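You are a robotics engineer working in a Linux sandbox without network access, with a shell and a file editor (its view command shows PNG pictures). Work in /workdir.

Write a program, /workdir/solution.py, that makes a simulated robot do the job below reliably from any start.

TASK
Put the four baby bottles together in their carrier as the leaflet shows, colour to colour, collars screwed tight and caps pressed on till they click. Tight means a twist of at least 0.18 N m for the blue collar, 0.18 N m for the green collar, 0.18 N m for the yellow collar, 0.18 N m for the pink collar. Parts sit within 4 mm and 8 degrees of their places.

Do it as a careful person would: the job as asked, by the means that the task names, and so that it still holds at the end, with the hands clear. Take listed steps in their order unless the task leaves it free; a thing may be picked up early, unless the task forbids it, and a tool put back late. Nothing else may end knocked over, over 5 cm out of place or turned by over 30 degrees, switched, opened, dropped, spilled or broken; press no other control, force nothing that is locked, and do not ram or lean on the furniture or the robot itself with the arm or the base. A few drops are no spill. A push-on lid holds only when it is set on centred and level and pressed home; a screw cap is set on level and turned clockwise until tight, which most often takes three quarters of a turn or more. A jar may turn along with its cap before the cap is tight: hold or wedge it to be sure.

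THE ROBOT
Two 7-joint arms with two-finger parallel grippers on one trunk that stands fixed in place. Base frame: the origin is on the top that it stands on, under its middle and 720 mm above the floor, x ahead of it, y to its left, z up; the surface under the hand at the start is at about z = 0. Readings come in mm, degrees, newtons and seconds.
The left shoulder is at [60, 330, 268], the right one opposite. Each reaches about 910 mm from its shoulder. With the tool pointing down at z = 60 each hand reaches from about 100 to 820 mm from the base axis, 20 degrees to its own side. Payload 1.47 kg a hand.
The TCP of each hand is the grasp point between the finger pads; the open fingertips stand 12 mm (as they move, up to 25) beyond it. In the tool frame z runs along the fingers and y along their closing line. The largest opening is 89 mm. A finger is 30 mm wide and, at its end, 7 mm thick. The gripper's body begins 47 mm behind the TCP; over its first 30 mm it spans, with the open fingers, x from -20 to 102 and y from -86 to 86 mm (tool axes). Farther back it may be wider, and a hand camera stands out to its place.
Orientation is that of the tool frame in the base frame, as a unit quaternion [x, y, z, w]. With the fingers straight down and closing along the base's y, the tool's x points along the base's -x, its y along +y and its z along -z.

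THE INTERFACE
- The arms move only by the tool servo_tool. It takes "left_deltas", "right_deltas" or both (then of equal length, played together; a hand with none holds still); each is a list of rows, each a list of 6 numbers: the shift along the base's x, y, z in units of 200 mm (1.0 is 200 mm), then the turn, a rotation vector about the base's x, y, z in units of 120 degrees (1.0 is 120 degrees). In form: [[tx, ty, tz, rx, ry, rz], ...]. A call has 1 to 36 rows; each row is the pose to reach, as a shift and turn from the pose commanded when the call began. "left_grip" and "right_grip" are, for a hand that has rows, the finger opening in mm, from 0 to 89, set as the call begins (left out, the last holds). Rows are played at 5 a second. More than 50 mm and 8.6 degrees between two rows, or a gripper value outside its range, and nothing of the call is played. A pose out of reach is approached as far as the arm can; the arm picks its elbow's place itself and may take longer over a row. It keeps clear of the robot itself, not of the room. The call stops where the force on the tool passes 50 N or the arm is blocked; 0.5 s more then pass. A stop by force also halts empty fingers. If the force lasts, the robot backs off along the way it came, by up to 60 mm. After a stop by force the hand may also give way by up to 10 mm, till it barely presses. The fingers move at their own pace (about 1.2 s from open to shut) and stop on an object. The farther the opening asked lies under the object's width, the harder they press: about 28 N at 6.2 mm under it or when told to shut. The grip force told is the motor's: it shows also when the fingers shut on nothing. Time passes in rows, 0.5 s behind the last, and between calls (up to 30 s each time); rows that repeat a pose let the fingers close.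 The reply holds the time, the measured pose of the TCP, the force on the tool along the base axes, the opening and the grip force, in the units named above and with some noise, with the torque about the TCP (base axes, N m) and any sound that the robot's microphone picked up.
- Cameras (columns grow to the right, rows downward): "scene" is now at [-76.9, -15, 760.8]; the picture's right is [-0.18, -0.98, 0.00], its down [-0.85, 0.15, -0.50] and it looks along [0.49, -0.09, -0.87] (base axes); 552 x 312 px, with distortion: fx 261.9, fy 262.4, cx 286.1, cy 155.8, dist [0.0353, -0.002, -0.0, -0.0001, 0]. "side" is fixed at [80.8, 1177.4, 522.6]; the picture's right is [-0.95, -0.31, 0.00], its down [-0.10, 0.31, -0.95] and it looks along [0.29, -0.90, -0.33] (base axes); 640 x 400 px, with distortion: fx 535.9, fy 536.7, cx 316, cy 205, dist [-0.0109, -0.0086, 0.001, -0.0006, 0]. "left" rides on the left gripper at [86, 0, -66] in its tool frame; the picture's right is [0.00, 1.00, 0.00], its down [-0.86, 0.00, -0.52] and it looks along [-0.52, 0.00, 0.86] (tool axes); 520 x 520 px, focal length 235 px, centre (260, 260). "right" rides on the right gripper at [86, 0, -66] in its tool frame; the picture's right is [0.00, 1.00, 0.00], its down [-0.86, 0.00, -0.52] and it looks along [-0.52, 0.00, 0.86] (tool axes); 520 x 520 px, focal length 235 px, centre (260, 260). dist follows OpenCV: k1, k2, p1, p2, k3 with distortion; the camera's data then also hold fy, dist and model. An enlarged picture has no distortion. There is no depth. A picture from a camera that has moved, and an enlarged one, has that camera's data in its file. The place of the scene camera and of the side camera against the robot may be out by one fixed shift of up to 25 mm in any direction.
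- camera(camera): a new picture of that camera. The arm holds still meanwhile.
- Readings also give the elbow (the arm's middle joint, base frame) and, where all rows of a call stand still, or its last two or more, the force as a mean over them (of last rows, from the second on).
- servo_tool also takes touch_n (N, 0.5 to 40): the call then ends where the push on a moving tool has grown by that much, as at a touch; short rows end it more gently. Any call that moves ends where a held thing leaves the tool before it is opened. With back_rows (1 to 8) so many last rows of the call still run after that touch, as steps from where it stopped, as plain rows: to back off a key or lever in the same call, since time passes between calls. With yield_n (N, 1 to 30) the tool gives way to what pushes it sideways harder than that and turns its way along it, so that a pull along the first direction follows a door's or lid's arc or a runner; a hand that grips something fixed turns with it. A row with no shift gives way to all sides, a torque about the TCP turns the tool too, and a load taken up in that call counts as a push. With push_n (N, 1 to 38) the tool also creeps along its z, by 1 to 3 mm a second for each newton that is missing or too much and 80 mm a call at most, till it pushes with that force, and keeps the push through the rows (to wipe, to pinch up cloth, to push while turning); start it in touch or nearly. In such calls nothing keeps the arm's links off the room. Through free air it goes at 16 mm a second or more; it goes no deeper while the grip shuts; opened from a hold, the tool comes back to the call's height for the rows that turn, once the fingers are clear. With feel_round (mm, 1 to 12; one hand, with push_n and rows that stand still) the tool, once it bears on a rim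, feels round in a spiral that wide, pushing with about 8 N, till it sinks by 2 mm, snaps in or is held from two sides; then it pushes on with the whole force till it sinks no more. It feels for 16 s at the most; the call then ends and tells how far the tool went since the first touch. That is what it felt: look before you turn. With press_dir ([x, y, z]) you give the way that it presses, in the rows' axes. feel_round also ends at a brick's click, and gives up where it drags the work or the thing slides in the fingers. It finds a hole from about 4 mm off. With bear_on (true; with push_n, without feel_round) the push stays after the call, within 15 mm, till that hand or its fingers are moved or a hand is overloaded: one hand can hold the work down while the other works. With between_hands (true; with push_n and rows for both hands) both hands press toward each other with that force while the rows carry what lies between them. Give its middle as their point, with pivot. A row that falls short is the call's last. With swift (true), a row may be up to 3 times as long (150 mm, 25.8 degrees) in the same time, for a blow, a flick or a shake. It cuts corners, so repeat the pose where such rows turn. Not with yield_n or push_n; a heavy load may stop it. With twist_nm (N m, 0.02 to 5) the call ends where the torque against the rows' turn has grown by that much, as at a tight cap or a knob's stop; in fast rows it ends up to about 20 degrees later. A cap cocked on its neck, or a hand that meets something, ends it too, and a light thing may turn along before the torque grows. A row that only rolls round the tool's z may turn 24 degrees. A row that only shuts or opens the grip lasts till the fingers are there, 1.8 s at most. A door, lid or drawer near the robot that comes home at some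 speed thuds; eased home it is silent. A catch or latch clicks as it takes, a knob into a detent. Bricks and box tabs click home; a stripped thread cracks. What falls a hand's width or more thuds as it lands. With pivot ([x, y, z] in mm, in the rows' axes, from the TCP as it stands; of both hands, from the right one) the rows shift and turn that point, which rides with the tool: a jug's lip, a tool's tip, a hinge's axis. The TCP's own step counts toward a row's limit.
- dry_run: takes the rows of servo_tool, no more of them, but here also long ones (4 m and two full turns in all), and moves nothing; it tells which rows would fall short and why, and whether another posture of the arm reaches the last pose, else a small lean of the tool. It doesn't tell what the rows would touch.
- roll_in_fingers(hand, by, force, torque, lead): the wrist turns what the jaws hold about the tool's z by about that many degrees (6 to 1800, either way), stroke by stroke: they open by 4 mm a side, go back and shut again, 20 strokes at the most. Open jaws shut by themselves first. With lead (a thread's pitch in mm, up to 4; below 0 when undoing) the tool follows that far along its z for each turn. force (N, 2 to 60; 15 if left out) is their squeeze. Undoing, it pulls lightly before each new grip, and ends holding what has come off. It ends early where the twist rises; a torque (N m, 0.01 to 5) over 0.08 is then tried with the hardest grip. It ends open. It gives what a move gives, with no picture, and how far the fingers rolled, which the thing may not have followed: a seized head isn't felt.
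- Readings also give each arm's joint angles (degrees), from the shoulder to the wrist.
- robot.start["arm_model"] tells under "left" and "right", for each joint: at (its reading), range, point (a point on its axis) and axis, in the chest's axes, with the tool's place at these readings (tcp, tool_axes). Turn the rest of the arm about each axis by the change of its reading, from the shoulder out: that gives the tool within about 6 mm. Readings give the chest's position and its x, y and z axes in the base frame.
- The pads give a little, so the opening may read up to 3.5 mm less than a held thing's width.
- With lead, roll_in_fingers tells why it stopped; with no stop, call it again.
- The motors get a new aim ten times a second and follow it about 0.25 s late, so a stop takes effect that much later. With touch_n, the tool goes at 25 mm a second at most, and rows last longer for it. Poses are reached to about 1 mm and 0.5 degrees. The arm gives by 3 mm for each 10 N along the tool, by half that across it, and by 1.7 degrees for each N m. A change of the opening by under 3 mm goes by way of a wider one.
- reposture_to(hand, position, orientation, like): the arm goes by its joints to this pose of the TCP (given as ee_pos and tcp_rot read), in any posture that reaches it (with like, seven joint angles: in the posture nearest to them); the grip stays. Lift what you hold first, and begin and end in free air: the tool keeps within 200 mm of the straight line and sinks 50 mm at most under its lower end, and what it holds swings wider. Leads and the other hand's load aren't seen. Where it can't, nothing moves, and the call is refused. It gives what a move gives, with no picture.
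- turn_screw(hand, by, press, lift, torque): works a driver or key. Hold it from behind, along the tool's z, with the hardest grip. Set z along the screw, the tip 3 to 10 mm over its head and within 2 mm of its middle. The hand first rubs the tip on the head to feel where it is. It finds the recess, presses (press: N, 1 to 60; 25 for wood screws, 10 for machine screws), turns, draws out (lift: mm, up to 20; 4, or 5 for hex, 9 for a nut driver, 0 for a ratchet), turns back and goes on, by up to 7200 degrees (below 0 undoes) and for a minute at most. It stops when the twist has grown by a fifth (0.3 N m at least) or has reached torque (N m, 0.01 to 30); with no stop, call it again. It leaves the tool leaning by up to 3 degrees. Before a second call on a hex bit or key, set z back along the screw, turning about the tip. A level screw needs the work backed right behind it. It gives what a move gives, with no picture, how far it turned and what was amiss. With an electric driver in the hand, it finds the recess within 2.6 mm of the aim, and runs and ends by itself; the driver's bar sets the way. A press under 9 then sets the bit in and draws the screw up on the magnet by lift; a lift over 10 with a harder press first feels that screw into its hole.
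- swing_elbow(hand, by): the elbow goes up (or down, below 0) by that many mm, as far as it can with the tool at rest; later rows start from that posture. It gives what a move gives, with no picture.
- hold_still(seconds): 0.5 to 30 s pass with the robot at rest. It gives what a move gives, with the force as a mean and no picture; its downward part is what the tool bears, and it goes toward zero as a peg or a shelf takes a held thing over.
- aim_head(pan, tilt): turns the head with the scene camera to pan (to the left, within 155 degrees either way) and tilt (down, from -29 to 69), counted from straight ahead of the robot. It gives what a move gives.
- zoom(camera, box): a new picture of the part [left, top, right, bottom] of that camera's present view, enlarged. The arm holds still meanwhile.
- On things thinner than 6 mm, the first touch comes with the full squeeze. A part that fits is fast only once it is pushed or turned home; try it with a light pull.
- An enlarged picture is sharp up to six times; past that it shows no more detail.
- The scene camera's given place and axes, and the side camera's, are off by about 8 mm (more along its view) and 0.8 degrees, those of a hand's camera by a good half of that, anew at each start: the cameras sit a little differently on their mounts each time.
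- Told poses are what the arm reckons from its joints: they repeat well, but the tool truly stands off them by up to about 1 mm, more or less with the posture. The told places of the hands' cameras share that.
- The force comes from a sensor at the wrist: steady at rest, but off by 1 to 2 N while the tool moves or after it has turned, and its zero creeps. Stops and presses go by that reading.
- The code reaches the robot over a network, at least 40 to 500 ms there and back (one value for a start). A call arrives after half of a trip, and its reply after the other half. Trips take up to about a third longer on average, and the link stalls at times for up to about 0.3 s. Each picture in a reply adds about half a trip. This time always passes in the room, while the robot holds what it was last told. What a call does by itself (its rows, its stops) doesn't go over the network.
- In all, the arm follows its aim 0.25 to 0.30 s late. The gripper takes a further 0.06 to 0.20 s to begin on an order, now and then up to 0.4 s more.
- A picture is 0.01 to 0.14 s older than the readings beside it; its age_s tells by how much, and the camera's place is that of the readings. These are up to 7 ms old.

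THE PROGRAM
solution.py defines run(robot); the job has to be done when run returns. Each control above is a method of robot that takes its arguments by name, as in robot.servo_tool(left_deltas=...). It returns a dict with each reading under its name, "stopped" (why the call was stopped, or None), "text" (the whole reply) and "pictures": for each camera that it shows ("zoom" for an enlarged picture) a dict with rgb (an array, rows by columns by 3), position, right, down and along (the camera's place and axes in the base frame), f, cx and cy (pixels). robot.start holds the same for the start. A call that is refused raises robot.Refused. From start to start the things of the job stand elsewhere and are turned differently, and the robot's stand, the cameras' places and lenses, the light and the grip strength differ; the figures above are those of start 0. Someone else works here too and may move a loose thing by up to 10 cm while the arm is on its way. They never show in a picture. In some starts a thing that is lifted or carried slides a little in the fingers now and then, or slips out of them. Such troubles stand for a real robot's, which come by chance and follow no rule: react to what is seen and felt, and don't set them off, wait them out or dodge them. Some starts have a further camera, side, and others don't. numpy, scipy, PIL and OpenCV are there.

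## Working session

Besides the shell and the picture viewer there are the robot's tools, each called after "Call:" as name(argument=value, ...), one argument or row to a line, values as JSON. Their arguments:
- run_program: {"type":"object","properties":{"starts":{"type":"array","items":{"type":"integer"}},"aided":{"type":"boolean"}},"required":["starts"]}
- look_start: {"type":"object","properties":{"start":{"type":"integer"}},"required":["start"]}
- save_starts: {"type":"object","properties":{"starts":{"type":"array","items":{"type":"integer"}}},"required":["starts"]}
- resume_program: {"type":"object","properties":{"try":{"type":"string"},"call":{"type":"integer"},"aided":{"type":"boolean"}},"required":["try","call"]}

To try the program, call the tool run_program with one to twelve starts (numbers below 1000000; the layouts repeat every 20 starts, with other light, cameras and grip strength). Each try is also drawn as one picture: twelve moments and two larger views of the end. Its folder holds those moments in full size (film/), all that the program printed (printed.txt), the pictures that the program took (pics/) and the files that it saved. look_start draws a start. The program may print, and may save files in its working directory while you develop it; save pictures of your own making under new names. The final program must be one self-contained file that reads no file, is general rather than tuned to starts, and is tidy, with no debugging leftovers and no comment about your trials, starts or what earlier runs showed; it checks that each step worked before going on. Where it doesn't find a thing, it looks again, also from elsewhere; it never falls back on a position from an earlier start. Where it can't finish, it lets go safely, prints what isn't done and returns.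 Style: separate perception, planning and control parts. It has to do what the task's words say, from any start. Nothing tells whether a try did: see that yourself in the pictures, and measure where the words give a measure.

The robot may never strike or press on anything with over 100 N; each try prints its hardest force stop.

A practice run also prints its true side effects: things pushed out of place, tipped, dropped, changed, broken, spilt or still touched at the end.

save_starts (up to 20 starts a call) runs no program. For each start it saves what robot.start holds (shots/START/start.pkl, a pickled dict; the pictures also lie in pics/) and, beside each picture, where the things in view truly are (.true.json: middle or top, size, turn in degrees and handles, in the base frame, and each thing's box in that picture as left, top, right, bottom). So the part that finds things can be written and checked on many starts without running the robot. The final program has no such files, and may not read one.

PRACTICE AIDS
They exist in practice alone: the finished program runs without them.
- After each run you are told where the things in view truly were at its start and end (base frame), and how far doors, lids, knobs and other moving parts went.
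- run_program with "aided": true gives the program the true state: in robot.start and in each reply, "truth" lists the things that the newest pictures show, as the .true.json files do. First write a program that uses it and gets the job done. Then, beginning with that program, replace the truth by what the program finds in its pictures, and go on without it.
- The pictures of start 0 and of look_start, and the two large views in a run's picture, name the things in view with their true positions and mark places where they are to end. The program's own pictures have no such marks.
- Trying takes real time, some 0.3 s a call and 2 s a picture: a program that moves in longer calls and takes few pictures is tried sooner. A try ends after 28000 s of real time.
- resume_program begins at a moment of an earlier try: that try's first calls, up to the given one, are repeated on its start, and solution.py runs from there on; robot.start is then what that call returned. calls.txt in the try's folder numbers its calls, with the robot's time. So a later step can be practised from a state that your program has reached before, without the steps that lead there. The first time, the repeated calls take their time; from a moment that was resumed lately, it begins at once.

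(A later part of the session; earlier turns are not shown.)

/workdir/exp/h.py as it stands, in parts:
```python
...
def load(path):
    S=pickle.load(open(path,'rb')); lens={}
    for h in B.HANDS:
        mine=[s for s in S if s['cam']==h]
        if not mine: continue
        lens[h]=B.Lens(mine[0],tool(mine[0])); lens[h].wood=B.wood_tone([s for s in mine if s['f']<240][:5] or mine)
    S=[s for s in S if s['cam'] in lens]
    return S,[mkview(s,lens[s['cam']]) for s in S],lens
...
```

```bash
cd /workdir && cat src/c_find.py src/d_find.py
```

```text
class TableGrid:
    """Cells over the part of the table that the arms can reach."""
    CELL = 4.0
    X = np.arange(-120.0, 800.0, CELL)
    Y = np.arange(-900.0, 860.0, CELL)

    @classmethod
    def points(cls, height):
        x, y = np.meshgrid(cls.X, cls.Y, indexing="ij")
        return np.dstack([x, y, np.full_like(x, height)])

    @classmethod
    def mosaic(cls, views, layer, height):
        """An image layer of the views, laid on a level plane and averaged over those that see each cell."""
        points = cls.points(height)
        total, count = 0.0, 1e-6
        for view in views:
            pixels = view.project(points)
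            steepness = unit(view.eye - points)[..., 2]
            weight = view.sample(view.open, pixels, smooth=False) * np.clip(steepness, 0, 0.8) ** 3
            total, count = total + view.sample(layer(view), pixels) * weight[..., None], count + weight
        return total / count[..., None]

    @classmethod
    def peaks(cls, image, height, least, most):
        image = cv2.GaussianBlur(image.astype(np.float32), (0, 0), 1.8)
        rows, columns = np.nonzero((image == ndimage.maximum_filter(image, 9)) & (image > least))
        order = np.argsort(-image[rows, columns])[:most]
        return [np.array([cls.X[rows[k]], cls.Y[columns[k]], height]) for k in order]

    @classmethod
    def lookup(cls, image, points):
        rows = np.clip(np.round((points[..., 0] - cls.X[0]) / cls.CELL).astype(int), 0, len(cls.X) - 1)
        columns = np.clip(np.round((points[..., 1] - cls.Y[0]) / cls.CELL).astype(int), 0, len(cls.Y) - 1)
        return image[rows, columns]


@dataclass
class Evidence:
    """How well a body's edges agree with the pictures.

    outline: how cleanly its paint ends where it should, and how much of its glass is there;
    creases: the share of its other edges that are there; points: how much outline was in sight."""
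    outline: float = 0.0
    creases: float = 0.0
    points: int = 0

    @property
    def score(self):
        return 0.85 * self.outline + 0.15 * self.creases


def weigh(views, body, others, step):
    scans = [s for s in (scan_edges(v, body, others, step) for v in views) if s]
    if not scans:
        return Evidence()
    paint, contrast, inside, response = (np.concatenate([getattr(s, name) for s in scans])
                                         for name in ("paint", "contrast", "inside", "response"))
    near = slice(Scan.REACH - 1, Scan.REACH + 2)
    outline = np.where(paint == GLASS, inside[:, Scan.REACH - 1], contrast[:, near].max(1))[paint != UNPAINTED]
    sharp = (response[:, near].max(1) > 0.1) & (np.abs(response[:, 5:-5].argmax(1) + 5 - Scan.REACH) <= 1)
    creases = sharp[(paint == UNPAINTED) | (paint == GLASS)]
    return Evidence(float(outline.sum() / (len(outline) + 3)), float((creases.sum() + 2) / (len(creases) + 4)), len(outline))


ON_TABLE = looseness([20, 20, 0.05], [0.05, 0.05, 10])


def guess_carriers(view):
    """Places where the picture shows four differently coloured labels in a row."""
    paints = TableGrid.mosaic([view], lambda v: v.paints, Carrier.FLOOR)[..., :4].astype(np.float32)
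    blurred = cv2.GaussianBlur(paints, (0, 0), 1.0)
    spots = [p for k in range(4) for p in TableGrid.peaks(paints[..., k], Carrier.FLOOR, 0.2, 25)]
    for first in spots:
        for second in spots:
            gaps = np.linalg.norm(second - first) / Carrier.PITCH
            if abs(gaps - 3) > 0.3:
                continue
            row, middle = unit(second - first), (first + second) / 2
            shares = TableGrid.lookup(blurred, middle + np.outer(np.arange(-1.5, 2) * Carrier.PITCH, row))
            if len(set(shares.argmax(1))) == 4 and shares.max(1).min() > 0.25:
                frame = np.c_[row, np.cross(UP, row), UP]
                yield Carrier(middle - frame @ Carrier.LABEL.mean(0), frame, tuple(COLOURS[k] for k in shares.argmax(1)))


def find_carrier(views):
    """The carrier as most of the pictures have it, or None."""
    found = []
    for view in views:
        for guess in guess_carriers(view):
            carrier = fit_body([view], guess, (), looseness([20, 20, 4], [0.5, 0.5, 10]), (2.0, 1.5, 1.0))
            evidence = weigh([view], carrier, (), 2.0)
            found.append((carrier, max(evidence.score - 0.25, 0) ** 2 * evidence.points))

    def votes(entry):
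        return entry[1] + sum(vote for other, vote in found if np.linalg.norm(other.origin - entry[0].origin) < 30)

    best = max(found, key=votes, default=None)
    if best is None or votes(best) == 0:
        return None
    row = unit(best[0].frame[:, 0] * [1, 1, 0])
    return replace(best[0], origin=best[0].origin * [1, 1, 0], frame=np.c_[row, np.cross(UP, row), UP])


def calibrate(views, carrier, others):
    """Correct the cameras' mounts, and the carrier's place, from pictures of it taken from several sides."""
    lenses = list({id(v.lens): v.lens for v in views}.values())
    stiffness = np.zeros((6 + 6 * len(lenses),) * 2)
    stiffness[:6, :6] = ON_TABLE
    for k in range(6, len(stiffness), 6):
        stiffness[k:k + 6, k:k + 6] = looseness([4, 4, 8], 0.5)
    for step in (2.0, 1.4, 1.0, 0.6, 0.4, 0.4):
        scans = [s for s in (scan_edges(v, carrier, others, step) for v in views) if s]
        jacobians = []
        for scan in scans:
            view = scan.view
            column = 6 + 6 * [id(lens) for lens in lenses].index(id(view.lens))
            jacobian = np.zeros((len(scan.points), len(stiffness)))
            jacobian[:, :6] = motion_jacobian(scan, carrier.middle)
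            jacobian[:, column:column + 6] = -motion_jacobian(scan, view.eye) @ np.kron(np.eye(2), view.axes)
            jacobians.append(jacobian)
        motion = solve_edges(scans, jacobians, stiffness, -np.r_[np.zeros(6), *[lens.error for lens in lenses]])
        carrier = nudged(carrier, motion[:6])
        for lens, change in zip(lenses, motion[6:].reshape(-1, 6)):
            lens.error = lens.error + change
        for view in views:
            view.remount()
    return carrier



class Ground:
    """What covers the table: bare wood, a mat, or cloth."""
    MAT, CLOTH = 8.0, 25.0

    def __init__(self, views):
        def layers(view):
            red, yellow = view.tones[..., 1], view.tones[..., 2]
            wood = (np.abs(red - 0.3 * yellow) < 0.09) & (np.abs(yellow) < 0.25)
            return np.dstack([wood, red - 0.3 * yellow > 0.25, yellow < -0.35]).astype(np.float32)

        def patches(mask, size):
            kernel = cv2.getStructuringElement(cv2.MORPH_ELLIPSE, (size, size))
            mask = cv2.morphologyEx(mask.astype(np.uint8), cv2.MORPH_CLOSE, np.ones((5, 5), np.uint8))
            labels, _ = ndimage.label(mask)
            return np.isin(labels, labels[cv2.erode(mask, kernel) > 0]) & (mask > 0)

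        self.wood, red, grey = TableGrid.mosaic(views, layers, 0.0).transpose(2, 0, 1)
        self.heights = np.maximum(self.MAT * patches(grey > 0.6, 25), self.CLOTH * patches(red > 0.5, 19))

    def height(self, points):
        return TableGrid.lookup(self.heights, points)

    def bare_places(self, room):
        """Points of the table with that many mm of bare wood all round."""
        free = ndimage.distance_transform_edt(self.wood > 0.6) * TableGrid.CELL > room
        return TableGrid.points(0.0)[::8, ::8][free[::8, ::8]]


def find_leaflet(views, ground):
    """The leaflet: a wide, deep patch that is not wood, with wood before it and to both sides."""
    x, y = np.meshgrid(*[np.arange(-260, 261, TableGrid.CELL)] * 2, indexing="ij")
    half = Leaflet.HALF_WIDTH
    zones = ((x < 0) & (x > -20) & (abs(y) < half), (x > 0) & (x < 130) & (abs(y) < half),
             (x > 0) & (x < 20) & (abs(y) < half), (x > 0) & (x < 30) & (abs(y) > half) & (abs(y) < half + 24))
    template = sum(weight * zone / zone.sum() for weight, zone in zip((1, -1, -1, 1), zones))
    match = cv2.filter2D(ground.wood, -1, template)
    foot = TableGrid.points(0.0)[np.unravel_index(match.argmax(), match.shape)]
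    return fit_body(views, Leaflet(foot, np.eye(3)), (), ON_TABLE, (2.0, 1.2))


def best_views(views, point, count):
    """Pictures that show a place large and from different sides."""
    seeing = [v for v in views if v.sees(point + np.array([[0, 0, -12], [0, 0, 12]])).any()]
    chosen = []

    def worth(view):
        novelty = min([angle_between(view.eye - point, v.eye - point) for v in chosen] + [30])
        return (novelty + 5) * view.focal / np.linalg.norm(point - view.eye)

    while seeing and len(chosen) < count:
        chosen.append(max(seeing, key=worth))
        seeing.remove(chosen[-1])
    return chosen


@dataclass
class Sighting:
    part: Part
    score: float


UNUSUAL = ((0, 12, 25, 65, 80, 110, 125, 160, 175), (0, 0.02, 0.14, 0.14, 0.06, 0.06, 0.14, 0.14, 0.06))


def sight(views, guess, others, stiffness, steps=(3.0, 2.0, 1.2)):
    """Fit a guessed part to the pictures and tell how well it then agrees with them."""
    views = best_views(views, guess.middle, 4)
    part = fit_body(views, guess, others, stiffness, steps)
    evidence = weigh(views, part, others, 1.5)
    sunk, afloat = max(-3 - part.lowest, 0), max(part.lowest - 12, 0)
    doubt = 0.02 * sunk + min(0.01 * afloat, 0.1) + np.interp(part.tilt, *UNUSUAL)
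    return Sighting(part, evidence.score * min(1.0, evidence.points / 25) - doubt)


def overlapping(a, b):
    core = a.origin + np.outer(np.linspace(0.15, 0.85, 5) * a.shape.height, a.axis)
    return b.distance(core).min() < 0.4 * a.shape.radius


class PartSearch:
    """Looks in pictures for some of the parts, beside the things whose places are known."""
    STANDING = [UP, -UP]
    FALLEN = STANDING + [heading(a) for a in range(0, 360, 30)] + [unit(heading(a) + UP) for a in range(0, 360, 45)]
    SURE, LEAST = 0.55, 0.28

    def __init__(self, views, ground, known, allowed):
        self.views, self.ground, self.known = views, ground, list(known)
        self.spots = {colour: [] for colour in PAINTS}
        for height in (20.0, 45.0):
            mosaic = TableGrid.mosaic(views, lambda v: v.paints, height)
            for k, colour in enumerate(PAINTS):
                for spot in TableGrid.peaks(mosaic[..., k], height, 0.12, 40):
                    if allowed(spot) and all(np.linalg.norm((spot - s)[:2]) > 14 for s in self.spots[colour]):
                        self.spots[colour].append(spot)

    def find(self, wanted):
        """Sightings of the wanted parts, which are given as (kind, colour)."""
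        sightings = self._try(set(wanted), self.STANDING, looseness([15, 15, 0.7], 1.0), self.known, 10)
        sure = [s.part for s in self._choose(sightings, wanted) if s.score > self.SURE]
        missing = {w for w in wanted if wanted.count(w) > sum((p.kind, p.colour) == w for p in sure)}
        sightings += self._try(missing, self.FALLEN, looseness([15, 15, 3], 12.0), self.known + sure, 4)
        parts = [s.part for s in self._choose(sightings, wanted)]
        return [sight(self.views, p, self.known + [o for o in parts if o is not p], looseness(2.0, 3.0), (1.2, 0.3))
                for p in parts]

    def _resting(self, kind, colour, spot, axis):
        """A part with that axis on the table, with the middle of its paint over spot."""
        part = Part(kind, colour, spot - np.mean(SHAPES[kind].painted) * axis, axis)
        return part.moved(np.eye(3), (min(self.ground.height(spot), Ground.MAT) - part.lowest) * UP)

    def _try(self, sorts, axes, stiffness, others, most):
        parts = [o for o in others if isinstance(o, Part)]
        sightings = []
        for kind, colour in sorts:
            spots = [s for s in self.spots[colour] if all(p.distance(s[None])[0] > 8 for p in parts)]
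            for spot in spots[:most]:
                rough = [sight(self.views, self._resting(kind, colour, spot, axis), others, stiffness, (3.5,))
                         for axis in axes]
                likely = [s.part for s in sorted(rough, key=lambda s: -s.score)[:3] if s.score > 0.08]
                fine = [sight(self.views, part, others, stiffness) for part in likely]
                sightings += fine + [sight(self.views, s.part.reversed(), others, stiffness)
                                     for s in fine if abs(s.part.tilt - 90) < 20]
        return sightings

    def _choose(self, sightings, wanted):
        """The set of sightings that explains the pictures best with no two parts in one place."""
        def best(pool, kinds):
            if not pool:
                return []
            first, rest = pool[0], pool[1:]
            options = [best(rest, kinds)]
            if first.part.kind in kinds:
                apart = [s for s in rest if not overlapping(s.part, first.part)]
                at = kinds.index(first.part.kind)
                options.append([first] + best(apart, kinds[:at] + kinds[at + 1:]))
            return max(options, key=lambda option: sum(s.score - self.LEAST for s in option))

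        chosen = []
        for colour in PAINTS:
            pool, taken = [], [k for k in self.known if isinstance(k, Part)] + [s.part for s in chosen]
            for sighting in sorted(sightings, key=lambda s: -s.score):
                part = sighting.part
                rivals = taken + [s.part for s in pool if s.part.kind == part.kind]
                if part.colour == colour and sighting.score > self.LEAST and not any(overlapping(part, r) for r in rivals):
                    pool.append(sighting)
            chosen += best(pool[:9], [kind for kind, paint in wanted if paint == colour])
        return chosen
```

```bash
cd /workdir && cat exp/h.py exp/kin.py exp/lib.py exp/e5.py exp/t_find.py exp/tf.sh tools.py; ls runs runs/012_start0
```

```text
import sys, pickle, numpy as np, cv2, time
sys.path.insert(0,'/workdir')
import built as B, tools
from scipy.spatial.transform import Rotation as Rot
np.set_printoptions(precision=2,suppress=True,linewidth=200)
def tool(s):
    h=s['cam']; st=s['st']; return np.array(st[h+'_ee_pos']),Rot.from_quat(st[h+'_tcp_rot']).as_matrix()
def mkview(s,lens):
    v=B.View(s,lens,tool(s)[0],s['st'][s['cam']+'_gripper_width']); v.rgb=s['rgb']; return v
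def load(path):
    S=pickle.load(open(path,'rb')); lens={}
    for h in B.HANDS:
        mine=[s for s in S if s['cam']==h]
        if not mine: continue
        lens[h]=B.Lens(mine[0],tool(mine[0])); lens[h].wood=B.wood_tone([s for s in mine if s['f']<240][:5] or mine)
    S=[s for s in S if s['cam'] in lens]
    return S,[mkview(s,lens[s['cam']]) for s in S],lens
def draw(v,bodies,others=(),scale=1,spacing=2.0,mask=True):
    im=cv2.resize(v.rgb,None,fx=scale,fy=scale,interpolation=cv2.INTER_CUBIC).copy()
    if mask:
        c,_=cv2.findContours(cv2.resize(1-v.open,None,fx=scale,fy=scale,interpolation=cv2.INTER_NEAREST),cv2.RETR_LIST,cv2.CHAIN_APPROX_NONE); cv2.drawContours(im,c,-1,(90,0,160),1)
    for b in bodies:
        e=b.edges(v.eye,spacing); e=e[~B.blocked(e.points,v.eye,[o for o in others if o is not b])]
        for p,k in zip((v.project(e.points)+.5)*scale-.5,e.paint):
            if abs(p).max()<5000: cv2.circle(im,(int(p[0]*16),int(p[1]*16)),14,(255,0,0) if k>=0 else (0,255,255),-1,cv2.LINE_AA,4)
    return im
import glob,os
RUNS=sorted(glob.glob('runs/01[12]_start*/shots.pkl'),key=lambda p:int(p.split('start')[1].split('/')[0]))
def num(p): return int(p.split('start')[1].split('/')[0])
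def calibrated(path,fresh=False):
    S,V,lens=load(path); f=path.replace('shots.pkl','cal.pkl')
    if os.path.exists(f) and not fresh:
        err,o,fr,col=pickle.load(open(f,'rb')); c=B.Carrier(o,fr,col)
        for h in lens: lens[h].error=err[h]
        for v in V: v.remount()
    else:
        W=[v for s,v in zip(S,V) if 'thing' not in s]
        c=B.find_carrier([v for v in W if v.focal<240]); c=B.calibrate(W,c,[])
        for v in V: v.remount()
        pickle.dump(({h:lens[h].error for h in lens},c.origin,c.frame,c.colours),open(f,'wb'))
    return S,V,lens,c
def topart(t):
    n=t['name']; kind='teat' if 'teat' in n else 'cap' if 'cap' in n else 'collar' if 'collar' in n else 'bottle' if 'baby' in n else None
    if kind: return B.Part(kind,'amber' if kind=='teat' else n.split()[0],np.array(t['centre'])-B.UP*B.SHAPES[kind].height/2)
LAY=pickle.load(open('/workdir/layouts.pkl','rb'))
import numpy as np
from scipy.spatial.transform import Rotation as Rot
class Chain:
    def __init__(self, model, chest):
        self.at=np.radians(model['at']); self.lo,self.hi=np.radians(model['range']).T
        self.point=np.array(model['point'])+chest; a=np.array(model['axis']); self.axis=a/np.linalg.norm(a,axis=1)[:,None]
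        self.tcp=np.array(model['tcp'])+chest; self.R0=Rot.from_matrix(np.array(model['tool_axes']).T).as_matrix()
        self.K=np.array([np.cross(np.eye(3),x) for x in self.axis]); self.K2=self.K@self.K
    def fk(self,q):
        q=np.atleast_2d(q); n=len(q); R=np.broadcast_to(np.eye(3),(n,3,3)); t=np.zeros((n,3)); P=[];A=[]
        for j in range(7):
            p=R@self.point[j]+t; P.append(p); A.append(R@self.axis[j])
            d=(q[:,j]-self.at[j])[:,None,None]
            R=R@(np.eye(3)+np.sin(d)*self.K[j]+(1-np.cos(d))*self.K2[j]); t=p-R@self.point[j]
        return R@self.tcp+t,R@self.R0,np.stack(P,1),np.stack(A,1)
    def ik(self,p,R,q,iters=60,margin=.1):
        q=np.array(np.atleast_2d(q),float)
        for it in range(iters):
            x,T,P,A=self.fk(q)
            e=np.c_[(p-x)/300,Rot.from_matrix(R@T.transpose(0,2,1)).as_rotvec()]
            J=np.concatenate([np.cross(A,x[:,None]-P)/300,A],2).transpose(0,2,1)
            for _ in range(2):
                dq=(J.transpose(0,2,1)@np.linalg.solve(J@J.transpose(0,2,1)+1e-3*np.eye(6),e[...,None]))[...,0]
                stuck=((q<=self.lo+margin)&(dq<0))|((q>=self.hi-margin)&(dq>0)); J=J*~stuck[:,None]
            dq*=np.minimum(1,.4/(abs(dq).max(1)+1e-9))[:,None]
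            q=np.clip(q+dq,self.lo+margin,self.hi-margin)
        return q,np.linalg.norm(e,axis=1)*300
import numpy as np, time, pickle
from scipy.spatial.transform import Rotation as Rot
np.set_printoptions(precision=2,suppress=True,linewidth=200)
def down(yaw=0): return Rot.from_euler('z',yaw,degrees=True)*Rot.from_quat([0,1,0,0])
def RY(a): return Rot.from_euler('y',a,degrees=True)
def RX(a): return Rot.from_euler('x',a,degrees=True)
def RZ(a): return Rot.from_euler('z',a,degrees=True)
class Ex:
    def __init__(s,robot):
        s.r=robot; s.st=dict(robot.start); s.cmd={}; s.shots=[]
        for h in ('left','right'): s.sync(h)
    def sync(s,h): s.cmd[h]=(np.array(s.st[h+'_ee_pos'],float),Rot.from_quat(s.st[h+'_tcp_rot']))
    def pos(s,h): return np.array(s.st[h+'_ee_pos'],float)
    def show(s,h,tag,r):
        extra=[l for l in r['text'].split('\n') if not l.startswith(('left_','right_','chest','head','clock','left joints','right joints'))]
        print(f"[{s.st.get('clock')}] {tag} {h}",s.st[h+'_ee_pos'],'F',s.st[h+'_contact_force'],'M',s.st[h+'_moment'],'w',s.st[h+'_gripper_width'],s.st[h+'_gripper_force'],'q7',s.st[h+'_joint angles'][6],r.get('stopped'),extra)
    def call(s,name,h='left',**kw):
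        r=getattr(s.r,name)(**kw); s.st.update(r); s.show(h,name,r); return r
    def move(s,h,p=None,R=None,grip=None,step=35,rstep=7,hold=0,tag='move',**kw):
        p0,R0=s.cmd[h]
        p=p0 if p is None else np.array(p,float); R=R0 if R is None else R
        d=p-p0; rv=(R*R0.inv()).as_rotvec(degrees=True)
        n=int(max(1,np.ceil(max(np.linalg.norm(d)/step,np.linalg.norm(rv)/rstep))))
        rows=[list(d*(i+1)/n/200)+list(rv*(i+1)/n/120) for i in range(n)]
        rows+=[rows[-1]]*hold
        if grip is not None: kw[h+'_grip']=grip
        r=s.r.servo_tool(**{h+'_deltas':rows},**kw); s.st.update(r)
        if r.get('stopped') or 'push_n' in kw: s.sync(h)
        else: s.cmd[h]=(p,R)
        s.show(h,tag,r); return r
    def rel(s,h,d,**kw): return s.move(h,s.cmd[h][0]+np.array(d,float),**kw)
    def grip(s,h,w): return s.move(h,grip=w,tag='grip')
    def keep(s,cam,r,tag):
        p=dict(r['pictures'].get('zoom') or r['pictures'][cam]); p['cam']=cam; p['tag']=tag
        p['st']={k:v for k,v in s.st.items() if k not in('pictures','text','arm_model')}
        s.shots.append(p); return p
    def shot(s,cam,tag=''):
        r=s.r.camera(camera=cam); s.st.update({k:v for k,v in r.items() if k!='text'}); return s.keep(cam,r,tag)
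    def zoom(s,cam,box,tag=''):
        r=s.r.zoom(camera=cam,box=[float(b) for b in box]); s.st.update({k:v for k,v in r.items() if k!='text'}); return s.keep(cam,r,tag)
    def zoom_at(s,cam,P,half,tag=''):
        p=s.pos(cam); R=Rot.from_quat(s.st[cam+'_tcp_rot'])
        q=R.inv().apply(np.array(P)-p)-np.array([86.4,0,-66.5])
        x,y,z=q[1],q@[-.8557,0,-.5175],q@[-.5175,0,.8557]
        u,v=260+235.3*x/z,260+235.3*y/z; hh=max(235.3*half/z,30)
        u=np.clip(u,hh,520-hh); v=np.clip(v,hh,520-hh)
        return s.zoom(cam,[u-hh,v-hh,u+hh,v+hh],tag)
    def truth(s,name,near=None):
        c=[t for t in s.st['truth'] if name in t['name']]
        if near is not None: c.sort(key=lambda t:np.linalg.norm(np.array(t['centre'])[:2]-near[:2]))
        return c[0]
    def tell(s,*names):
        for t in s.st['truth']:
            if any(n in t['name'] for n in names) and (t['centre'][2]>40 or 'carrier' in t['name']): print('      ',t['name'],t['centre'],'yaw',t['yaw'],'tilt',t['tilt'],t['foot_top_z'])
    def save(s): pickle.dump(s.shots,open('shots.pkl','wb'))
def both(e,goal):
    rows={}; n=1
    for h,(p,yaw,tilt) in goal.items():
        p0,y0,t0=e.par[h]
        n=max(n,np.linalg.norm(np.array(p)-p0)/45,(abs(yaw-y0)+abs(tilt-t0))/8)
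    n=int(np.ceil(n))
    for h,(p,yaw,tilt) in goal.items():
        p0,y0,t0=e.par[h]; R0=e.cmd[h][1]; r=[]
        for i in range(1,n+1):
            a=i/n; R=RZ(y0+(yaw-y0)*a)*RY(-(t0+(tilt-t0)*a))*down()
            r.append(list((np.array(p)-p0)*a/200)+list((R*R0.inv()).as_rotvec(degrees=True)/120))
        rows[h+'_deltas']=r; e.par[h]=(np.array(p,float),yaw,tilt); e.cmd[h]=(np.array(p,float),R)
    r=e.r.servo_tool(**rows); e.st.update(r)

def run(robot):
    e=Ex(robot); e.par={h:(e.cmd[h][0],0,0) for h in e.cmd}
    T={}
    def note():
        for t in e.st['truth']: T[(t['name'],tuple(t['centre']))]=t
    note(); c=np.array(e.truth('carrier')['centre'])
    for h in ('left','right'): e.keep(h,e.st,'start')
    for k,(p,yaw,tilt) in enumerate([((330,230,330),0,-8),((400,400,330),80,-5),((400,280,330),190,8),((380,190,300),270,0)]):
        both(e,{'left':(p,yaw,tilt),'right':((p[0],-p[1],p[2]),-yaw,tilt)})
        for h in ('left','right'):
            s=e.shot(h,'survey%d'%k); note()
            if k!=1: e.zoom_at(h,c,170,'carrier%d'%k)
            for kind,half in ((('teat',32),('baby',75)) if (h=='left')!=(k==3) else (('collar',35),('cap',42))):
                cand=[t for t in T.values() if kind in t['name'] and t['tilt']<1]
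                t=min(cand,key=lambda t:np.linalg.norm(np.array(t['centre'][:2])-[380,250 if kind in('teat','baby') else -250]))
                q=(np.array(t['centre'])-s['position']); z=q@s['along']; u=235*(q@s['right'])/z; v=235*(q@s['down'])/z
                if z>50 and abs(u)<230 and -230<v<40: e.zoom_at(h,t['centre'],half,t['name'])['thing']=t
    e.save(); pickle.dump(list(T.values()),open('truth.pkl','wb'))
from h import *
W=[(k,c) for k in ('bottle','collar','cap') for c in B.COLOURS]+[('teat','amber')]*4
for p in RUNS:
    if len(sys.argv)>1 and str(num(p)) not in sys.argv[1:]: continue
    S,V,lens,c=calibrated(p); V=[v for v in V if v.focal<240]; t=time.time()
    g=B.Ground(V); L=B.find_leaflet(V,g); L2=B.fit_body(V,L,(),B.looseness([5,5,.5],[.1,3,1]),(2,1,.7)); t1=time.time()
    ok=lambda s: L.distance(s[None])[0]>-5 and (c.distance(s[None]*[1,1,0])[0]>0)
    F=B.PartSearch(V,g,[c],ok).find(W); T=[t for t in LAY[num(p)] if topart(t)]; out=[];E=[]
    for f in F:
        m=[t for t in T if topart(t).name==f.part.name]
        if not m: out.append(f'({f.part.name} {f.score:.2f} t{f.part.tilt:.0f})') if f.score<.6 or f.part.tilt>5 else 0; continue
        tt=min(m,key=lambda t:np.linalg.norm(t['centre']-f.part.middle)); e=f.part.middle-tt['centre']; E.append(e)
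        if np.linalg.norm(e)>5 or abs(f.part.tilt-tt['tilt'])>7 or f.score<.45: out.append(f"[{f.part.name} {f.score:.2f} {e.round(0)} t{f.part.tilt:.0f}/{tt['tilt']}]")
    print(num(p),L.origin[:2].round(),len(F),'%.1f %.1fs'%(t1-t,time.time()-t1),np.median(np.abs(E),0),*out,flush=True)
cd /workdir; ./build.sh; (timeout 500 python exp/t_find.py 0 1 2 3 4 5 7 8 > /tmp/o1 2>&1 &  timeout 500 python exp/t_find.py 9 10 11 12 14 15 17 > /tmp/o2 2>&1; wait); cat /tmp/o1 /tmp/o2
import numpy as np, cv2, json, pickle, glob
from PIL import Image
def montage(files, cols, out, scale=1.0, labels=None):
    ims=[np.array(Image.open(f).convert('RGB')) if isinstance(f,str) else f for f in files]
    ims=[cv2.resize(i,None,fx=scale,fy=scale,interpolation=cv2.INTER_CUBIC if scale>1 else cv2.INTER_AREA) if scale!=1 else i.copy() for i in ims]
    h=max(i.shape[0] for i in ims); w=max(i.shape[1] for i in ims)
    rows=(len(ims)+cols-1)//cols
    M=np.zeros((rows*h,cols*w,3),np.uint8)
    for k,i in enumerate(ims):
        i=np.ascontiguousarray(i)
        if labels is not None: cv2.putText(i,str(labels[k]),(3,14),cv2.FONT_HERSHEY_SIMPLEX,0.5,(255,255,0),1)
        r,c=divmod(k,cols); M[r*h:r*h+i.shape[0],c*w:c*w+i.shape[1]]=i
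    Image.fromarray(M).save(out)
def proj(p,X):
    X=np.asarray(X,float)-np.asarray(p['position']); x=X@np.asarray(p['right']); y=X@np.asarray(p['down']); z=X@np.asarray(p['along'])
    z=np.where(z<1,np.nan,z); x=x/z; y=y/z
    if p.get('dist') is not None:
        k=p['dist']; r2=x*x+y*y; g=1+k[0]*r2+k[1]*r2*r2; x=x*g; y=y*g
    return np.stack([p['cx']+p['f']*x-.5,p['cy']+p.get('fy',p['f'])*y-.5],-1)
def ray(p,u,v):
    x=(u+.5-p['cx'])/p['f']; y=(v+.5-p['cy'])/p.get('fy',p['f'])
    if p.get('dist') is not None:
        k=p['dist']; x0,y0=x,y
        for _ in range(8): r2=x*x+y*y; g=1+k[0]*r2+k[1]*r2*r2; x=x0/g; y=y0/g
    d=np.asarray(p['right'])*x+np.asarray(p['down'])*y+np.asarray(p['along']); return np.asarray(p['position']),d/np.linalg.norm(d)
def ortho(p,z=0,xs=(800,-200),ys=(850,-900),res=3,grid=100):
    x,y=np.meshgrid(np.arange(xs[0],xs[1],-res),np.arange(ys[0],ys[1],-res),indexing='ij')
    uv=np.nan_to_num(proj(p,np.stack([x,y,x*0+z],-1)),nan=-9).astype(np.float32)
    im=cv2.remap(p['rgb'],uv[...,0],uv[...,1],cv2.INTER_LINEAR)
    if grid:
        m=((x%grid)<res)|((y%grid)<res); im[m]=(im[m]*0.6+np.array([0,255,255])*.4).astype(np.uint8)
        m=(abs(x)<res)|(abs(y)<res); im[m]=(255,0,0)
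    return im
runs:
002_start0
003_start0
004_start0
005_start0
006_start0
007_start0
008_start0
009_start0
010_start0
011_start14
011_start8
011_start9
012_start0
012_start1
012_start10
012_start11
012_start12
012_start15
012_start17
012_start2
012_start3
012_start4
012_start5
012_start7

runs/012_start0:
cal.pkl
calls.txt
film
film.png
pics
printed.txt
shots.pkl
solution.py
truth.pkl
```

View /workdir/start0/pics/000_scene.png

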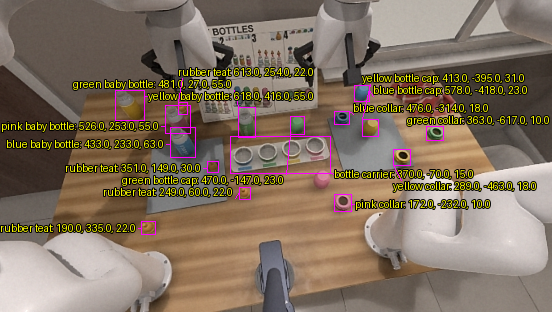

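```bash
cd /workdir && python - <<'E'
import pickle,numpy as np
L=pickle.load(open('layouts.pkl','rb'))
print(type(L), L[0][0])
for k in range(20):
    T=L[k]
    s=f'{k}: '
    for t in T:
        n=t['name'].replace('baby bottle','B').replace('bottle cap','K').replace('collar','C').replace('rubber teat','T').replace('bottle carrier','CAR').replace(' ','')
        n=n.replace('blue','b').replace('green','g').replace('yellow','y').replace('pink','p')
        c=np.round(t['centre']).astype(int)
        s+=f"{n}({c[0]},{c[1]},{c[2]}"+(f" t{t['tilt']:.0f}" if t['tilt']>1.5 else '')+(f" y{t['yaw']:.0f}" if n=='CAR' else '')+') '
    print(s)
s=pickle.load(open('shots/0/start.pkl','rb'))
print([k for k in s]); print(s['arm_model']['left']); print(s['arm_model']['right'])
E
```

```text
<class 'dict'> {'name': 'bottle carrier', 'centre': [370.0, -70.0, 15.0], 'size': [330.0, 90.0, 30.0], 'yaw': -90.0, 'tilt': 0, 'foot_top_z': [0.0, 30.0], 'box': [331, 205, 393, 261]}
0: CAR(370,-70,15 y-90) bB(433,233,63) T(249,60,22) gB(481,27,55) T(351,149,30) yB(618,416,55) T(613,254,22) pB(526,253,55) T(190,335,22) bC(476,-314,18) bK(578,-418,23) gC(363,-617,10) gK(470,-147,23) yC(289,-463,18) yK(413,-395,31) pC(172,-232,10) 
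1: CAR(370,130,15 y-90) bB(574,514,25 t90) T(380,453,30) gB(495,300,55) T(370,371,30) yB(499,552,63) T(184,509,22) pB(390,536,63) T(220,253,22) bC(575,-278,10) bK(370,-107,31) gC(481,100,10) gK(334,-384,23) yC(287,-273,18) yK(563,-121,23) pC(409,-258,18) 
2: CAR(325,-22,15 y-90) bB(379,285,63) T(533,426,22) gB(485,358,55) T(191,139,22) yB(388,461,55) T(219,381,30) pB(302,381,63) T(60,183,22) bC(237,-257,18) bK(223,-147,23) gC(453,-433,14 t12) gK(511,-268,23) yC(323,-348,18) yK(441,-38,23) pC(429,-515,10) 
3: CAR(370,30,15 y-90) bB(482,120,55) T(271,179,22) gB(483,-2,55) T(616,329,22) yB(460,395,63) T(466,262,30) pB(370,433,63) T(131,161,22) bC(176,-176,10) bK(302,-476,23) gC(446,-313,18) gK(418,-221,31) yC(255,-89,10) yK(456,-430,27 t11) pC(601,-289,10) 
4: CAR(257,41,15 y-92) bB(483,328,26 t90) T(134,189,22) gB(401,120,55) T(361,190,22) yB(383,450,63) T(187,433,30) pB(270,433,63) T(377,288,30) bC(387,-284,18) bK(385,1,23) gC(269,-302,18) gK(254,-374,31) yC(187,-373,18) yK(441,-429,24 t2) pC(178,-471,10) 
5: CAR(374,-59,15 y-95) bB(623,265,55) T(241,62,22) gB(487,-69,55) T(532,263,22) yB(440,298,63) T(100,187,22) pB(362,331,63) T(495,65,22) bC(287,-307,18) bK(417,-313,31) gC(504,-403,14 t12) gK(526,-316,23) yC(287,-473,18) yK(206,-275,23) pC(365,-440,18) 
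6: CAR(373,-118,15 y-92) bB(482,-78,55) T(447,183,30) gB(453,117,63) T(485,-11,22) yB(477,373,55) T(153,87,22) pB(614,214,55) T(278,15,22) bC(478,-235,10) bK(541,-408,23) gC(373,-338,18) gK(255,-255,23) yC(287,-523,18) yK(453,-390,31) pC(244,-642,10) 
7: CAR(363,15,15 y-95) bB(446,373,63) T(237,177,22) gB(490,156,55) T(471,23,22) yB(460,560,25 t90) T(645,439,22) pB(370,433,63) T(613,368,22) bC(287,-207,18) bK(479,-63,23) gC(571,-249,10) gK(151,-126,23) yC(398,-216,18) yK(336,-479,23) pC(416,-301,18) 
8: CAR(239,-27,15 y-94) bB(368,304,63) T(343,389,30) gB(362,206,63) T(345,103,22) yB(417,486,55) T(186,394,30) pB(-14,175,55) T(181,228,30) bC(119,-146,10) bK(273,-516,23) gC(377,-174,10) gK(383,-92,23) yC(154,-528,10) yK(344,-285,31) pC(290,-359,18) 
9: CAR(353,16,15 y-88) bB(567,325,25 t90) T(370,350,30) gB(536,228,56 t45) T(233,163,22) yB(559,543,55) T(153,249,22) pB(370,433,63) T(474,40,22) bC(160,-154,10) bK(305,-486,23) gC(370,-373,18) gK(581,-332,23) yC(287,-373,18) yK(395,-233,31) pC(582,-236,10) 
10: CAR(365,-70,15 y-89) bB(485,66,55) T(180,203,22) gB(471,-180,55) T(641,259,22) yB(480,346,63) T(527,182,18 t85) pB(370,333,63) T(216,67,22) bC(287,-307,18) bK(358,-391,31) gC(418,-288,18) gK(464,-29,23) yC(256,-205,10) yK(439,-490,31) pC(443,-584,11 t2) 
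11: CAR(370,-20,15 y-90) bB(571,314,25 t90) T(369,292,30) gB(485,8,55) T(466,214,30) yB(450,377,63) T(201,140,22) pB(541,403,55) T(288,207,30) bC(601,-470,10) bK(597,-252,23) gC(442,-236,18) gK(402,-509,23) yC(238,-554,10) yK(275,-204,27 t12) pC(565,-368,10) 
12: CAR(297,-37,15 y-90) bB(438,16,55) T(436,233,30) gB(422,304,63) T(363,490,22) yB(529,419,55) T(237,383,30) pB(72,194,55) T(425,476,22) bC(424,-61,10) bK(519,-222,23) gC(532,-418,10) gK(412,-156,23) yC(346,-408,18) yK(482,-334,23) pC(378,-539,10) 
13: CAR(359,13,15 y-90) bB(486,24,55) T(366,336,30) gB(438,398,63) T(482,320,30) yB(631,323,55) T(282,417,30) pB(365,419,63) T(185,368,22) bC(287,-207,18) bK(385,-214,31) gC(535,-447,13 t8) gK(476,-127,23) yC(581,-205,10) yK(369,-365,31) pC(187,-120,10) 
14: CAR(374,-185,15 y-91) bB(593,163,55) T(505,72,22) gB(541,317,55) T(439,68,30) yB(485,-59,55) T(177,62,22) pB(370,233,63) T(442,235,30) bC(274,-338,10) bK(481,-243,23) gC(416,-544,18) gK(486,-166,23) yC(337,-696,10) yK(564,-563,23) pC(193,-291,10) 
15: CAR(355,-20,15 y-97) bB(589,298,55) T(370,300,30) gB(493,100,26 t90) T(551,458,22) yB(468,311,63) T(541,389,22) pB(370,383,63) T(208,129,22) bC(489,11,10) bK(575,-275,23) gC(381,-480,14 t10) gK(373,-236,31) yC(287,-423,18) yK(241,-209,27 t10) pC(453,-264,18) 
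16: CAR(358,-24,15 y-84) bB(436,315,63) T(637,301,22) gB(483,97,55) T(179,365,22) yB(455,197,63) T(271,385,30) pB(515,486,55) T(234,140,22) bC(287,-257,18) bK(486,-67,23) gC(347,-380,18) gK(404,-263,31) yC(582,-293,10) yK(283,-522,23) pC(169,-163,10) 
17: CAR(320,30,15 y-90) bB(558,400,55) T(462,336,22) gB(393,319,63) T(456,87,22) yB(514,498,55) T(427,149,22) pB(468,151,26 t90) T(164,382,22) bC(200,-71,10) bK(362,-188,31) gC(375,-474,10) gK(460,-303,27 t11) yC(237,-373,18) yK(428,-10,23) pC(320,-290,18) 
18: CAR(376,33,15 y-90) bB(208,171,55) T(479,47,22) gB(465,318,63) T(600,345,22) yB(635,427,55) T(166,421,22) pB(369,442,63) T(503,155,22) bC(465,-333,18) bK(315,-483,23) gC(248,-119,10) gK(451,-238,31) yC(358,-268,18) yK(483,-100,23) pC(368,-186,18) 
19: CAR(370,-70,15 y-90) bB(456,207,63) T(574,402,22) gB(480,-61,55) T(558,265,22) yB(232,65,55) T(173,135,22) pB(370,333,63) T(462,71,22) bC(486,-276,15 t13) bK(563,-329,23) gC(416,-468,18) gK(262,-229,23) yC(399,-603,10) yK(374,-277,31) pK(509,-464,27 t11) 
['stopped', 'text', 'clock', 'left_ee_pos', 'left_tcp_rot', 'left_contact_force', 'left_moment', 'left_gripper_width', 'left_gripper_force', 'left_joint angles', 'left_elbow', 'right_ee_pos', 'right_tcp_rot', 'right_contact_force', 'right_moment', 'right_gripper_width', 'right_gripper_force', 'right_joint angles', 'right_elbow', 'chest position', 'chest axes', 'head pan, tilt', 'pictures', 'arm_model']
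{'at': [43.2, -16.57, -6.27, 113.52, -1.78, 82.96, -142.68], 'range': [[-175.0, 175.0], [-116.0, 118.0], [-175.0, 175.0], [-3.0, 181.0], [-175.0, 175.0], [-95.0, 178.0], [-175.0, 175.0]], 'point': [[60.0, 330.0, 0.0], [60.0, 330.0, 0.0], [-0.9, 387.2, 280.9], [39.5, 357.1, 295.7], [318.5, 146.8, 330.6], [318.5, 146.8, 330.6], [378.8, 100.6, 233.6]], 'axis': [[0.0, 0.0, -1.0], [0.6845, 0.729, 0.0], [0.2079, -0.1953, -0.9585], [0.6042, 0.7963, -0.0311], [-0.7883, 0.6029, 0.1226], [0.6075, 0.7943, -0.0004], [0.0002, 0.0003, 1.0]], 'slides': [False, False, False, False, False, False, False], 'tcp': [378.8, 100.6, 83.8], 'tool_axes': [[-1.0, 0.0015, 0.0002], [0.0015, 1.0, -0.0003], [-0.0002, -0.0003, -1.0]]}
{'at': [61.63, -34.45, -24.16, 123.47, -13.43, 88.65, -138.31], 'range': [[-175.0, 175.0], [-116.0, 118.0], [-175.0, 175.0], [-3.0, 181.0], [-175.0, 175.0], [-95.0, 178.0], [-175.0, 175.0]], 'point': [[60.0, -330.0, 0.0], [60.0, -330.0, 0.0], [-18.7, -475.8, 241.7], [18.9, -451.3, 268.8], [288.0, -235.9, 335.8], [288.0, -235.9, 335.8], [344.8, -185.4, 238.8]], 'axis': [[0.0, 0.0, 1.0], [-0.8799, 0.4751, 0.0], [-0.2687, -0.4977, 0.8247], [-0.6425, 0.7305, 0.2315], [0.7468, 0.6646, -0.0243], [-0.6648, 0.747, -0.0007], [-0.0001, -0.001, -1.0]], 'slides': [False, False, False, False, False, False, False], 'tcp': [344.8, -185.6, 89.0], 'tool_axes': [[-1.0, 0.0003, 0.0001], [0.0003, 1.0, -0.001], [-0.0001, -0.001, -1.0]]}
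```

```bash
cd /workdir && cat exp/e4.py; cut -c1-230 runs/010_start0/printed.txt | tail -60
```

```text
def both(e,goal):
    rows={}; n=1
    for h,(p,yaw,tilt) in goal.items():
        p0,y0,t0=e.par[h]
        n=max(n,np.linalg.norm(np.array(p)-p0)/45,(abs(yaw-y0)+abs(tilt-t0))/8)
    n=int(np.ceil(n))
    for h,(p,yaw,tilt) in goal.items():
        p0,y0,t0=e.par[h]; R0=e.cmd[h][1]; r=[]
        for i in range(1,n+1):
            a=i/n; R=RZ(y0+(yaw-y0)*a)*RY(-(t0+(tilt-t0)*a))*down()
            r.append(list((np.array(p)-p0)*a/200)+list((R*R0.inv()).as_rotvec(degrees=True)/120))
        rows[h+'_deltas']=r; e.par[h]=(np.array(p,float),yaw,tilt); e.cmd[h]=(np.array(p,float),R)
    r=e.r.servo_tool(**rows); e.st.update(r)
    for h in goal: print(r['clock'],h,n,r[h+'_ee_pos'],r[h+'_joint angles'],r['stopped'])
def run(robot):
    e=Ex(robot); t0=time.time(); print('wall',time.strftime('%H:%M:%S'))
    e.par={h:(e.cmd[h][0],0,0) for h in e.cmd}
    T={(t['name'],tuple(t['centre'])):t for t in e.st['truth']}
    c=np.array(e.truth('carrier')['centre'])
    for h in ('left','right'): e.keep(h,e.st,'start')
    for k,(p,yaw,tilt) in enumerate([((330,230,330),0,-8),((400,400,330),80,-5),((400,280,330),190,8),((380,190,300),270,0)]):
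        both(e,{'left':(p,yaw,tilt),'right':((p[0],-p[1],p[2]),-yaw,tilt)})
        for h in ('left','right'):
            e.shot(h,'survey%d'%k)
            if k!=1: e.zoom_at(h,c,170,'carrier%d'%k)
    e.save()
    print('wall',time.strftime('%H:%M:%S'))
    if TEST:
        both(e,{'left':((350,330,300),180,0),'right':((300,-480,330),-180,0)})
        for tgt in [(164,382,36),(153,249,36),(60,183,36),(-14,175,116),(374,-305,125),(200,380,36)]:
            p0=e.cmd['left'][0]; d=np.array(tgt)-p0
            rows=[list(np.r_[d[:2]*a,-150*a]/200)+[0,0,0] for a in np.linspace(.1,1,10)]+[list(np.r_[d[:2],-150+(d[2]+150)*a]/200)+[0,0,0] for a in np.linspace(.2,1,5)]
            r=robot.dry_run(left_deltas=rows); print(tgt,{k:v for k,v in r.items() if k!='pictures'})
        for p,yaw,like in [((250,330,250),180,None),((400,100,250),90,None),((170,380,180),200,[20,-10,0,165,170,-25,0]),((400,300,250),90,[0,0,0,110,0,70,-90])]:
            try:
                kw={'like':like} if like else {}
                t=e.st['clock']; r=robot.reposture_to(hand='left',position=list(p),orientation=list(down(yaw).as_quat()),**kw); q=e.st['left_joint angles']; e.st.update(r); print(p,yaw,'dt',r['clock']-t,q,'\n',r['text'])
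            except robot.Refused as x: print('refused',p,x)
    print('wall',time.strftime('%H:%M:%S'))
TEST=True
[146.2] move right [373.9, -29.4, 200.4] F [0.9, 0.1, -2.8] M [-0.01, 0.11, -0.01] w 62.5 0.0 q7 13.8 None []
[148.7] move right [373.3, -29.7, 200.2] F [0.1, 0.4, 0.4] M [-0.05, 0.02, 0.0] w 62.5 0.1 q7 -151.0 None []
[149.8] move right [374.0, -28.5, 144.7] F [0.1, -0.3, 0.1] M [0.06, 0.03, 0.01] w 62.5 0.0 q7 -150.9 None []
[151.7] grip right [374.2, -28.4, 145.0] F [-0.1, 0.1, 0.4] M [0.01, -0.01, 0.01] w 43.3 27.7 q7 -150.9 None []
[153.1] move right [376.1, -26.9, 144.7] F [-2.2, -2.7, 15.6] M [-0.11, 0.02, 0.03] w 43.3 27.5 q7 -150.9 None []
[154.9] move right [376.0, -26.9, 144.4] F [-2.1, -2.8, 15.4] M [-0.09, 0.02, 0.02] w 43.3 27.9 q7 -136.1 None []
        bottle [375.0, -27.0, 63.0] -116.0 1 collar [376.0, -27.0, 116.0] 155.0 turned 521.0 [371.0, -69.0, 15.0] -90.0
[156.8] move right [376.2, -27.2, 144.2] F [-3.3, -4.0, 16.0] M [-0.27, 0.12, 0.04] w 43.3 27.4 q7 -121.2 None []
        bottle [375.0, -28.0, 63.0] -116.0 1 collar [376.0, -27.0, 116.0] 140.0 turned 536.0 [371.0, -69.0, 15.0] -90.0
[158.4] move right [375.9, -27.9, 143.8] F [-2.5, -3.9, 13.6] M [-0.37, 0.2, 0.08] w 42.9 26.9 q7 -105.9 None []
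        bottle [374.0, -28.0, 63.0] -118.0 1 collar [375.0, -27.0, 116.0] 128.0 turned 546.0 [371.0, -69.0, 15.0] -90.0
[160.2] move right [376.1, -28.3, 143.6] F [-2.1, -4.9, 15.7] M [-0.28, 0.21, 0.08] w 42.2 25.3 q7 -91.6 None []
        bottle [374.0, -27.0, 63.0] -127.0 1 collar [374.0, -26.0, 116.0] 119.0 turned 546.0 [371.0, -69.0, 15.0] -90.0
[162.0] move right [376.0, -28.1, 143.6] F [-2.7, -4.7, 15.4] M [-0.27, 0.36, 0.12] w 42.2 25.0 q7 -76.6 None []
        bottle [374.0, -27.0, 64.0] -141.0 2 collar [375.0, -25.0, 116.0] 104.0 turned 547.0 [371.0, -69.0, 15.0] -90.0
[163.6] move right [375.7, -28.1, 143.7] F [-1.3, -5.2, 14.6] M [-0.22, 0.4, 0.1] w 42.2 25.6 q7 -61.8 None []
        bottle [374.0, -27.0, 64.0] -156.0 2 collar [375.0, -25.0, 116.0] 90.0 turned 546.0 [371.0, -69.0, 15.0] -90.0
[165.4] move right [376.2, -26.9, 143.6] F [-2.6, -3.2, 15.1] M [-0.04, 0.27, 0.14] w 42.2 25.4 q7 -46.7 None []
        bottle [375.0, -26.0, 64.0] -170.0 3 collar [376.0, -24.0, 116.0] 75.0 turned 547.0 [371.0, -69.0, 15.0] -90.0
[167.1] move right [376.5, -27.0, 143.7] F [-0.5, -3.3, 13.3] M [-0.2, 0.16, 0.1] w 42.2 26.5 q7 -31.4 None []
        bottle [375.0, -27.0, 64.0] 175.0 3 collar [377.0, -24.0, 116.0] 60.0 turned 547.0 [371.0, -69.0, 15.0] -90.0
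[168.9] move right [377.6, -24.3, 143.2] F [-6.8, -7.0, 37.9] M [-0.29, 0.8, 0.33] w 42.2 26.4 q7 -17.7 None []
        bottle [376.0, -25.0, 65.0] 162.0 5 collar [379.0, -22.0, 117.0] 46.0 turned 548.0 [371.0, -69.0, 15.0] -90.0
[170.5] move right [378.7, -24.3, 143.4] F [-5.4, -6.5, 37.0] M [-0.38, 0.56, 0.19] w 42.2 25.9 q7 -2.2 None []
        bottle [376.0, -26.0, 65.0] 147.0 6 collar [380.0, -22.0, 117.0] 31.0 turned 548.0 [371.0, -69.0, 15.0] -90.0
[172.1] move right [379.4, -24.7, 143.7] F [-5.3, -7.4, 38.3] M [-0.6, 0.44, 0.29] w 42.2 26.6 q7 13.4 None []
        bottle [377.0, -26.0, 65.0] 132.0 6 collar [382.0, -23.0, 117.0] 16.0 turned 548.0 [371.0, -69.0, 15.0] -90.0
[173.9] move right [379.6, -25.5, 143.6] F [-4.6, -8.2, 38.8] M [-0.85, 0.3, 0.22] w 42.2 26.5 q7 29.4 None []
        bottle [377.0, -26.0, 65.0] 117.0 5 collar [382.0, -25.0, 117.0] 1.0 turned 548.0 [371.0, -69.0, 15.0] -90.0
[175.7] move right [378.2, -26.3, 143.0] F [-7.5, -10.1, 39.4] M [-0.96, 0.45, 0.26] w 42.5 27.3 q7 44.0 None []
        bottle [377.0, -27.0, 64.0] 104.0 4 collar [380.0, -26.0, 117.0] -12.0 turned 548.0 [371.0, -69.0, 15.0] -90.0
[177.4] move right [376.8, -25.8, 142.7] F [-9.1, -9.3, 39.6] M [-0.93, 0.67, 0.28] w 42.5 27.3 q7 58.9 None []
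        bottle [376.0, -27.0, 64.0] 90.0 2 collar [378.0, -26.0, 116.0] -27.0 turned 549.0 [371.0, -69.0, 15.0] -90.0
[179.2] move right [376.2, -26.3, 142.4] F [-9.1, -10.0, 38.1] M [-0.8, 0.76, 0.34] w 42.9 27.6 q7 73.7 None []
        bottle [375.0, -27.0, 64.0] 78.0 2 collar [377.0, -27.0, 116.0] -39.0 turned 549.0 [371.0, -69.0, 15.0] -90.0
[180.8] move right [376.4, -25.7, 142.3] F [-9.5, -8.7, 38.4] M [-0.68, 0.81, 0.39] w 42.9 27.7 q7 87.8 None []
        bottle [376.0, -27.0, 63.0] 63.0 2 collar [377.0, -26.0, 116.0] -54.0 turned 549.0 [371.0, -69.0, 15.0] -90.0
[182.6] move right [376.0, -26.0, 142.3] F [-9.2, -8.4, 36.8] M [-0.61, 0.75, 0.33] w 42.9 27.3 q7 103.0 None []
        bottle [375.0, -27.0, 63.0] 49.0 1 collar [376.0, -26.0, 116.0] -69.0 turned 550.0 [371.0, -69.0, 15.0] -90.0
[184.4] move right [376.2, -25.3, 142.4] F [-9.8, -8.2, 38.1] M [-0.52, 0.88, 0.31] w 42.9 27.9 q7 117.8 None []
        bottle [375.0, -26.0, 63.0] 34.0 2 collar [376.0, -25.0, 116.0] -84.0 turned 550.0 [371.0, -69.0, 15.0] -90.0
[186.5] grip right [376.1, -25.7, 142.6] F [0.8, 0.2, -2.5] M [-0.02, 0.12, 0.01] w 62.2 0.1 q7 118.1 None []
[188.1] hold_still right [376.1, -25.7, 142.6] F [0.8, 0.3, -2.1] M [-0.04, 0.11, 0.0] w 62.2 0.0 q7 118.1 None []
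        bottle [373.0, -28.0, 63.0] 33.0 0 collar [373.0, -28.0, 115.0] -85.0 turned 550.0 [371.0, -69.0, 15.0] -90.0
```

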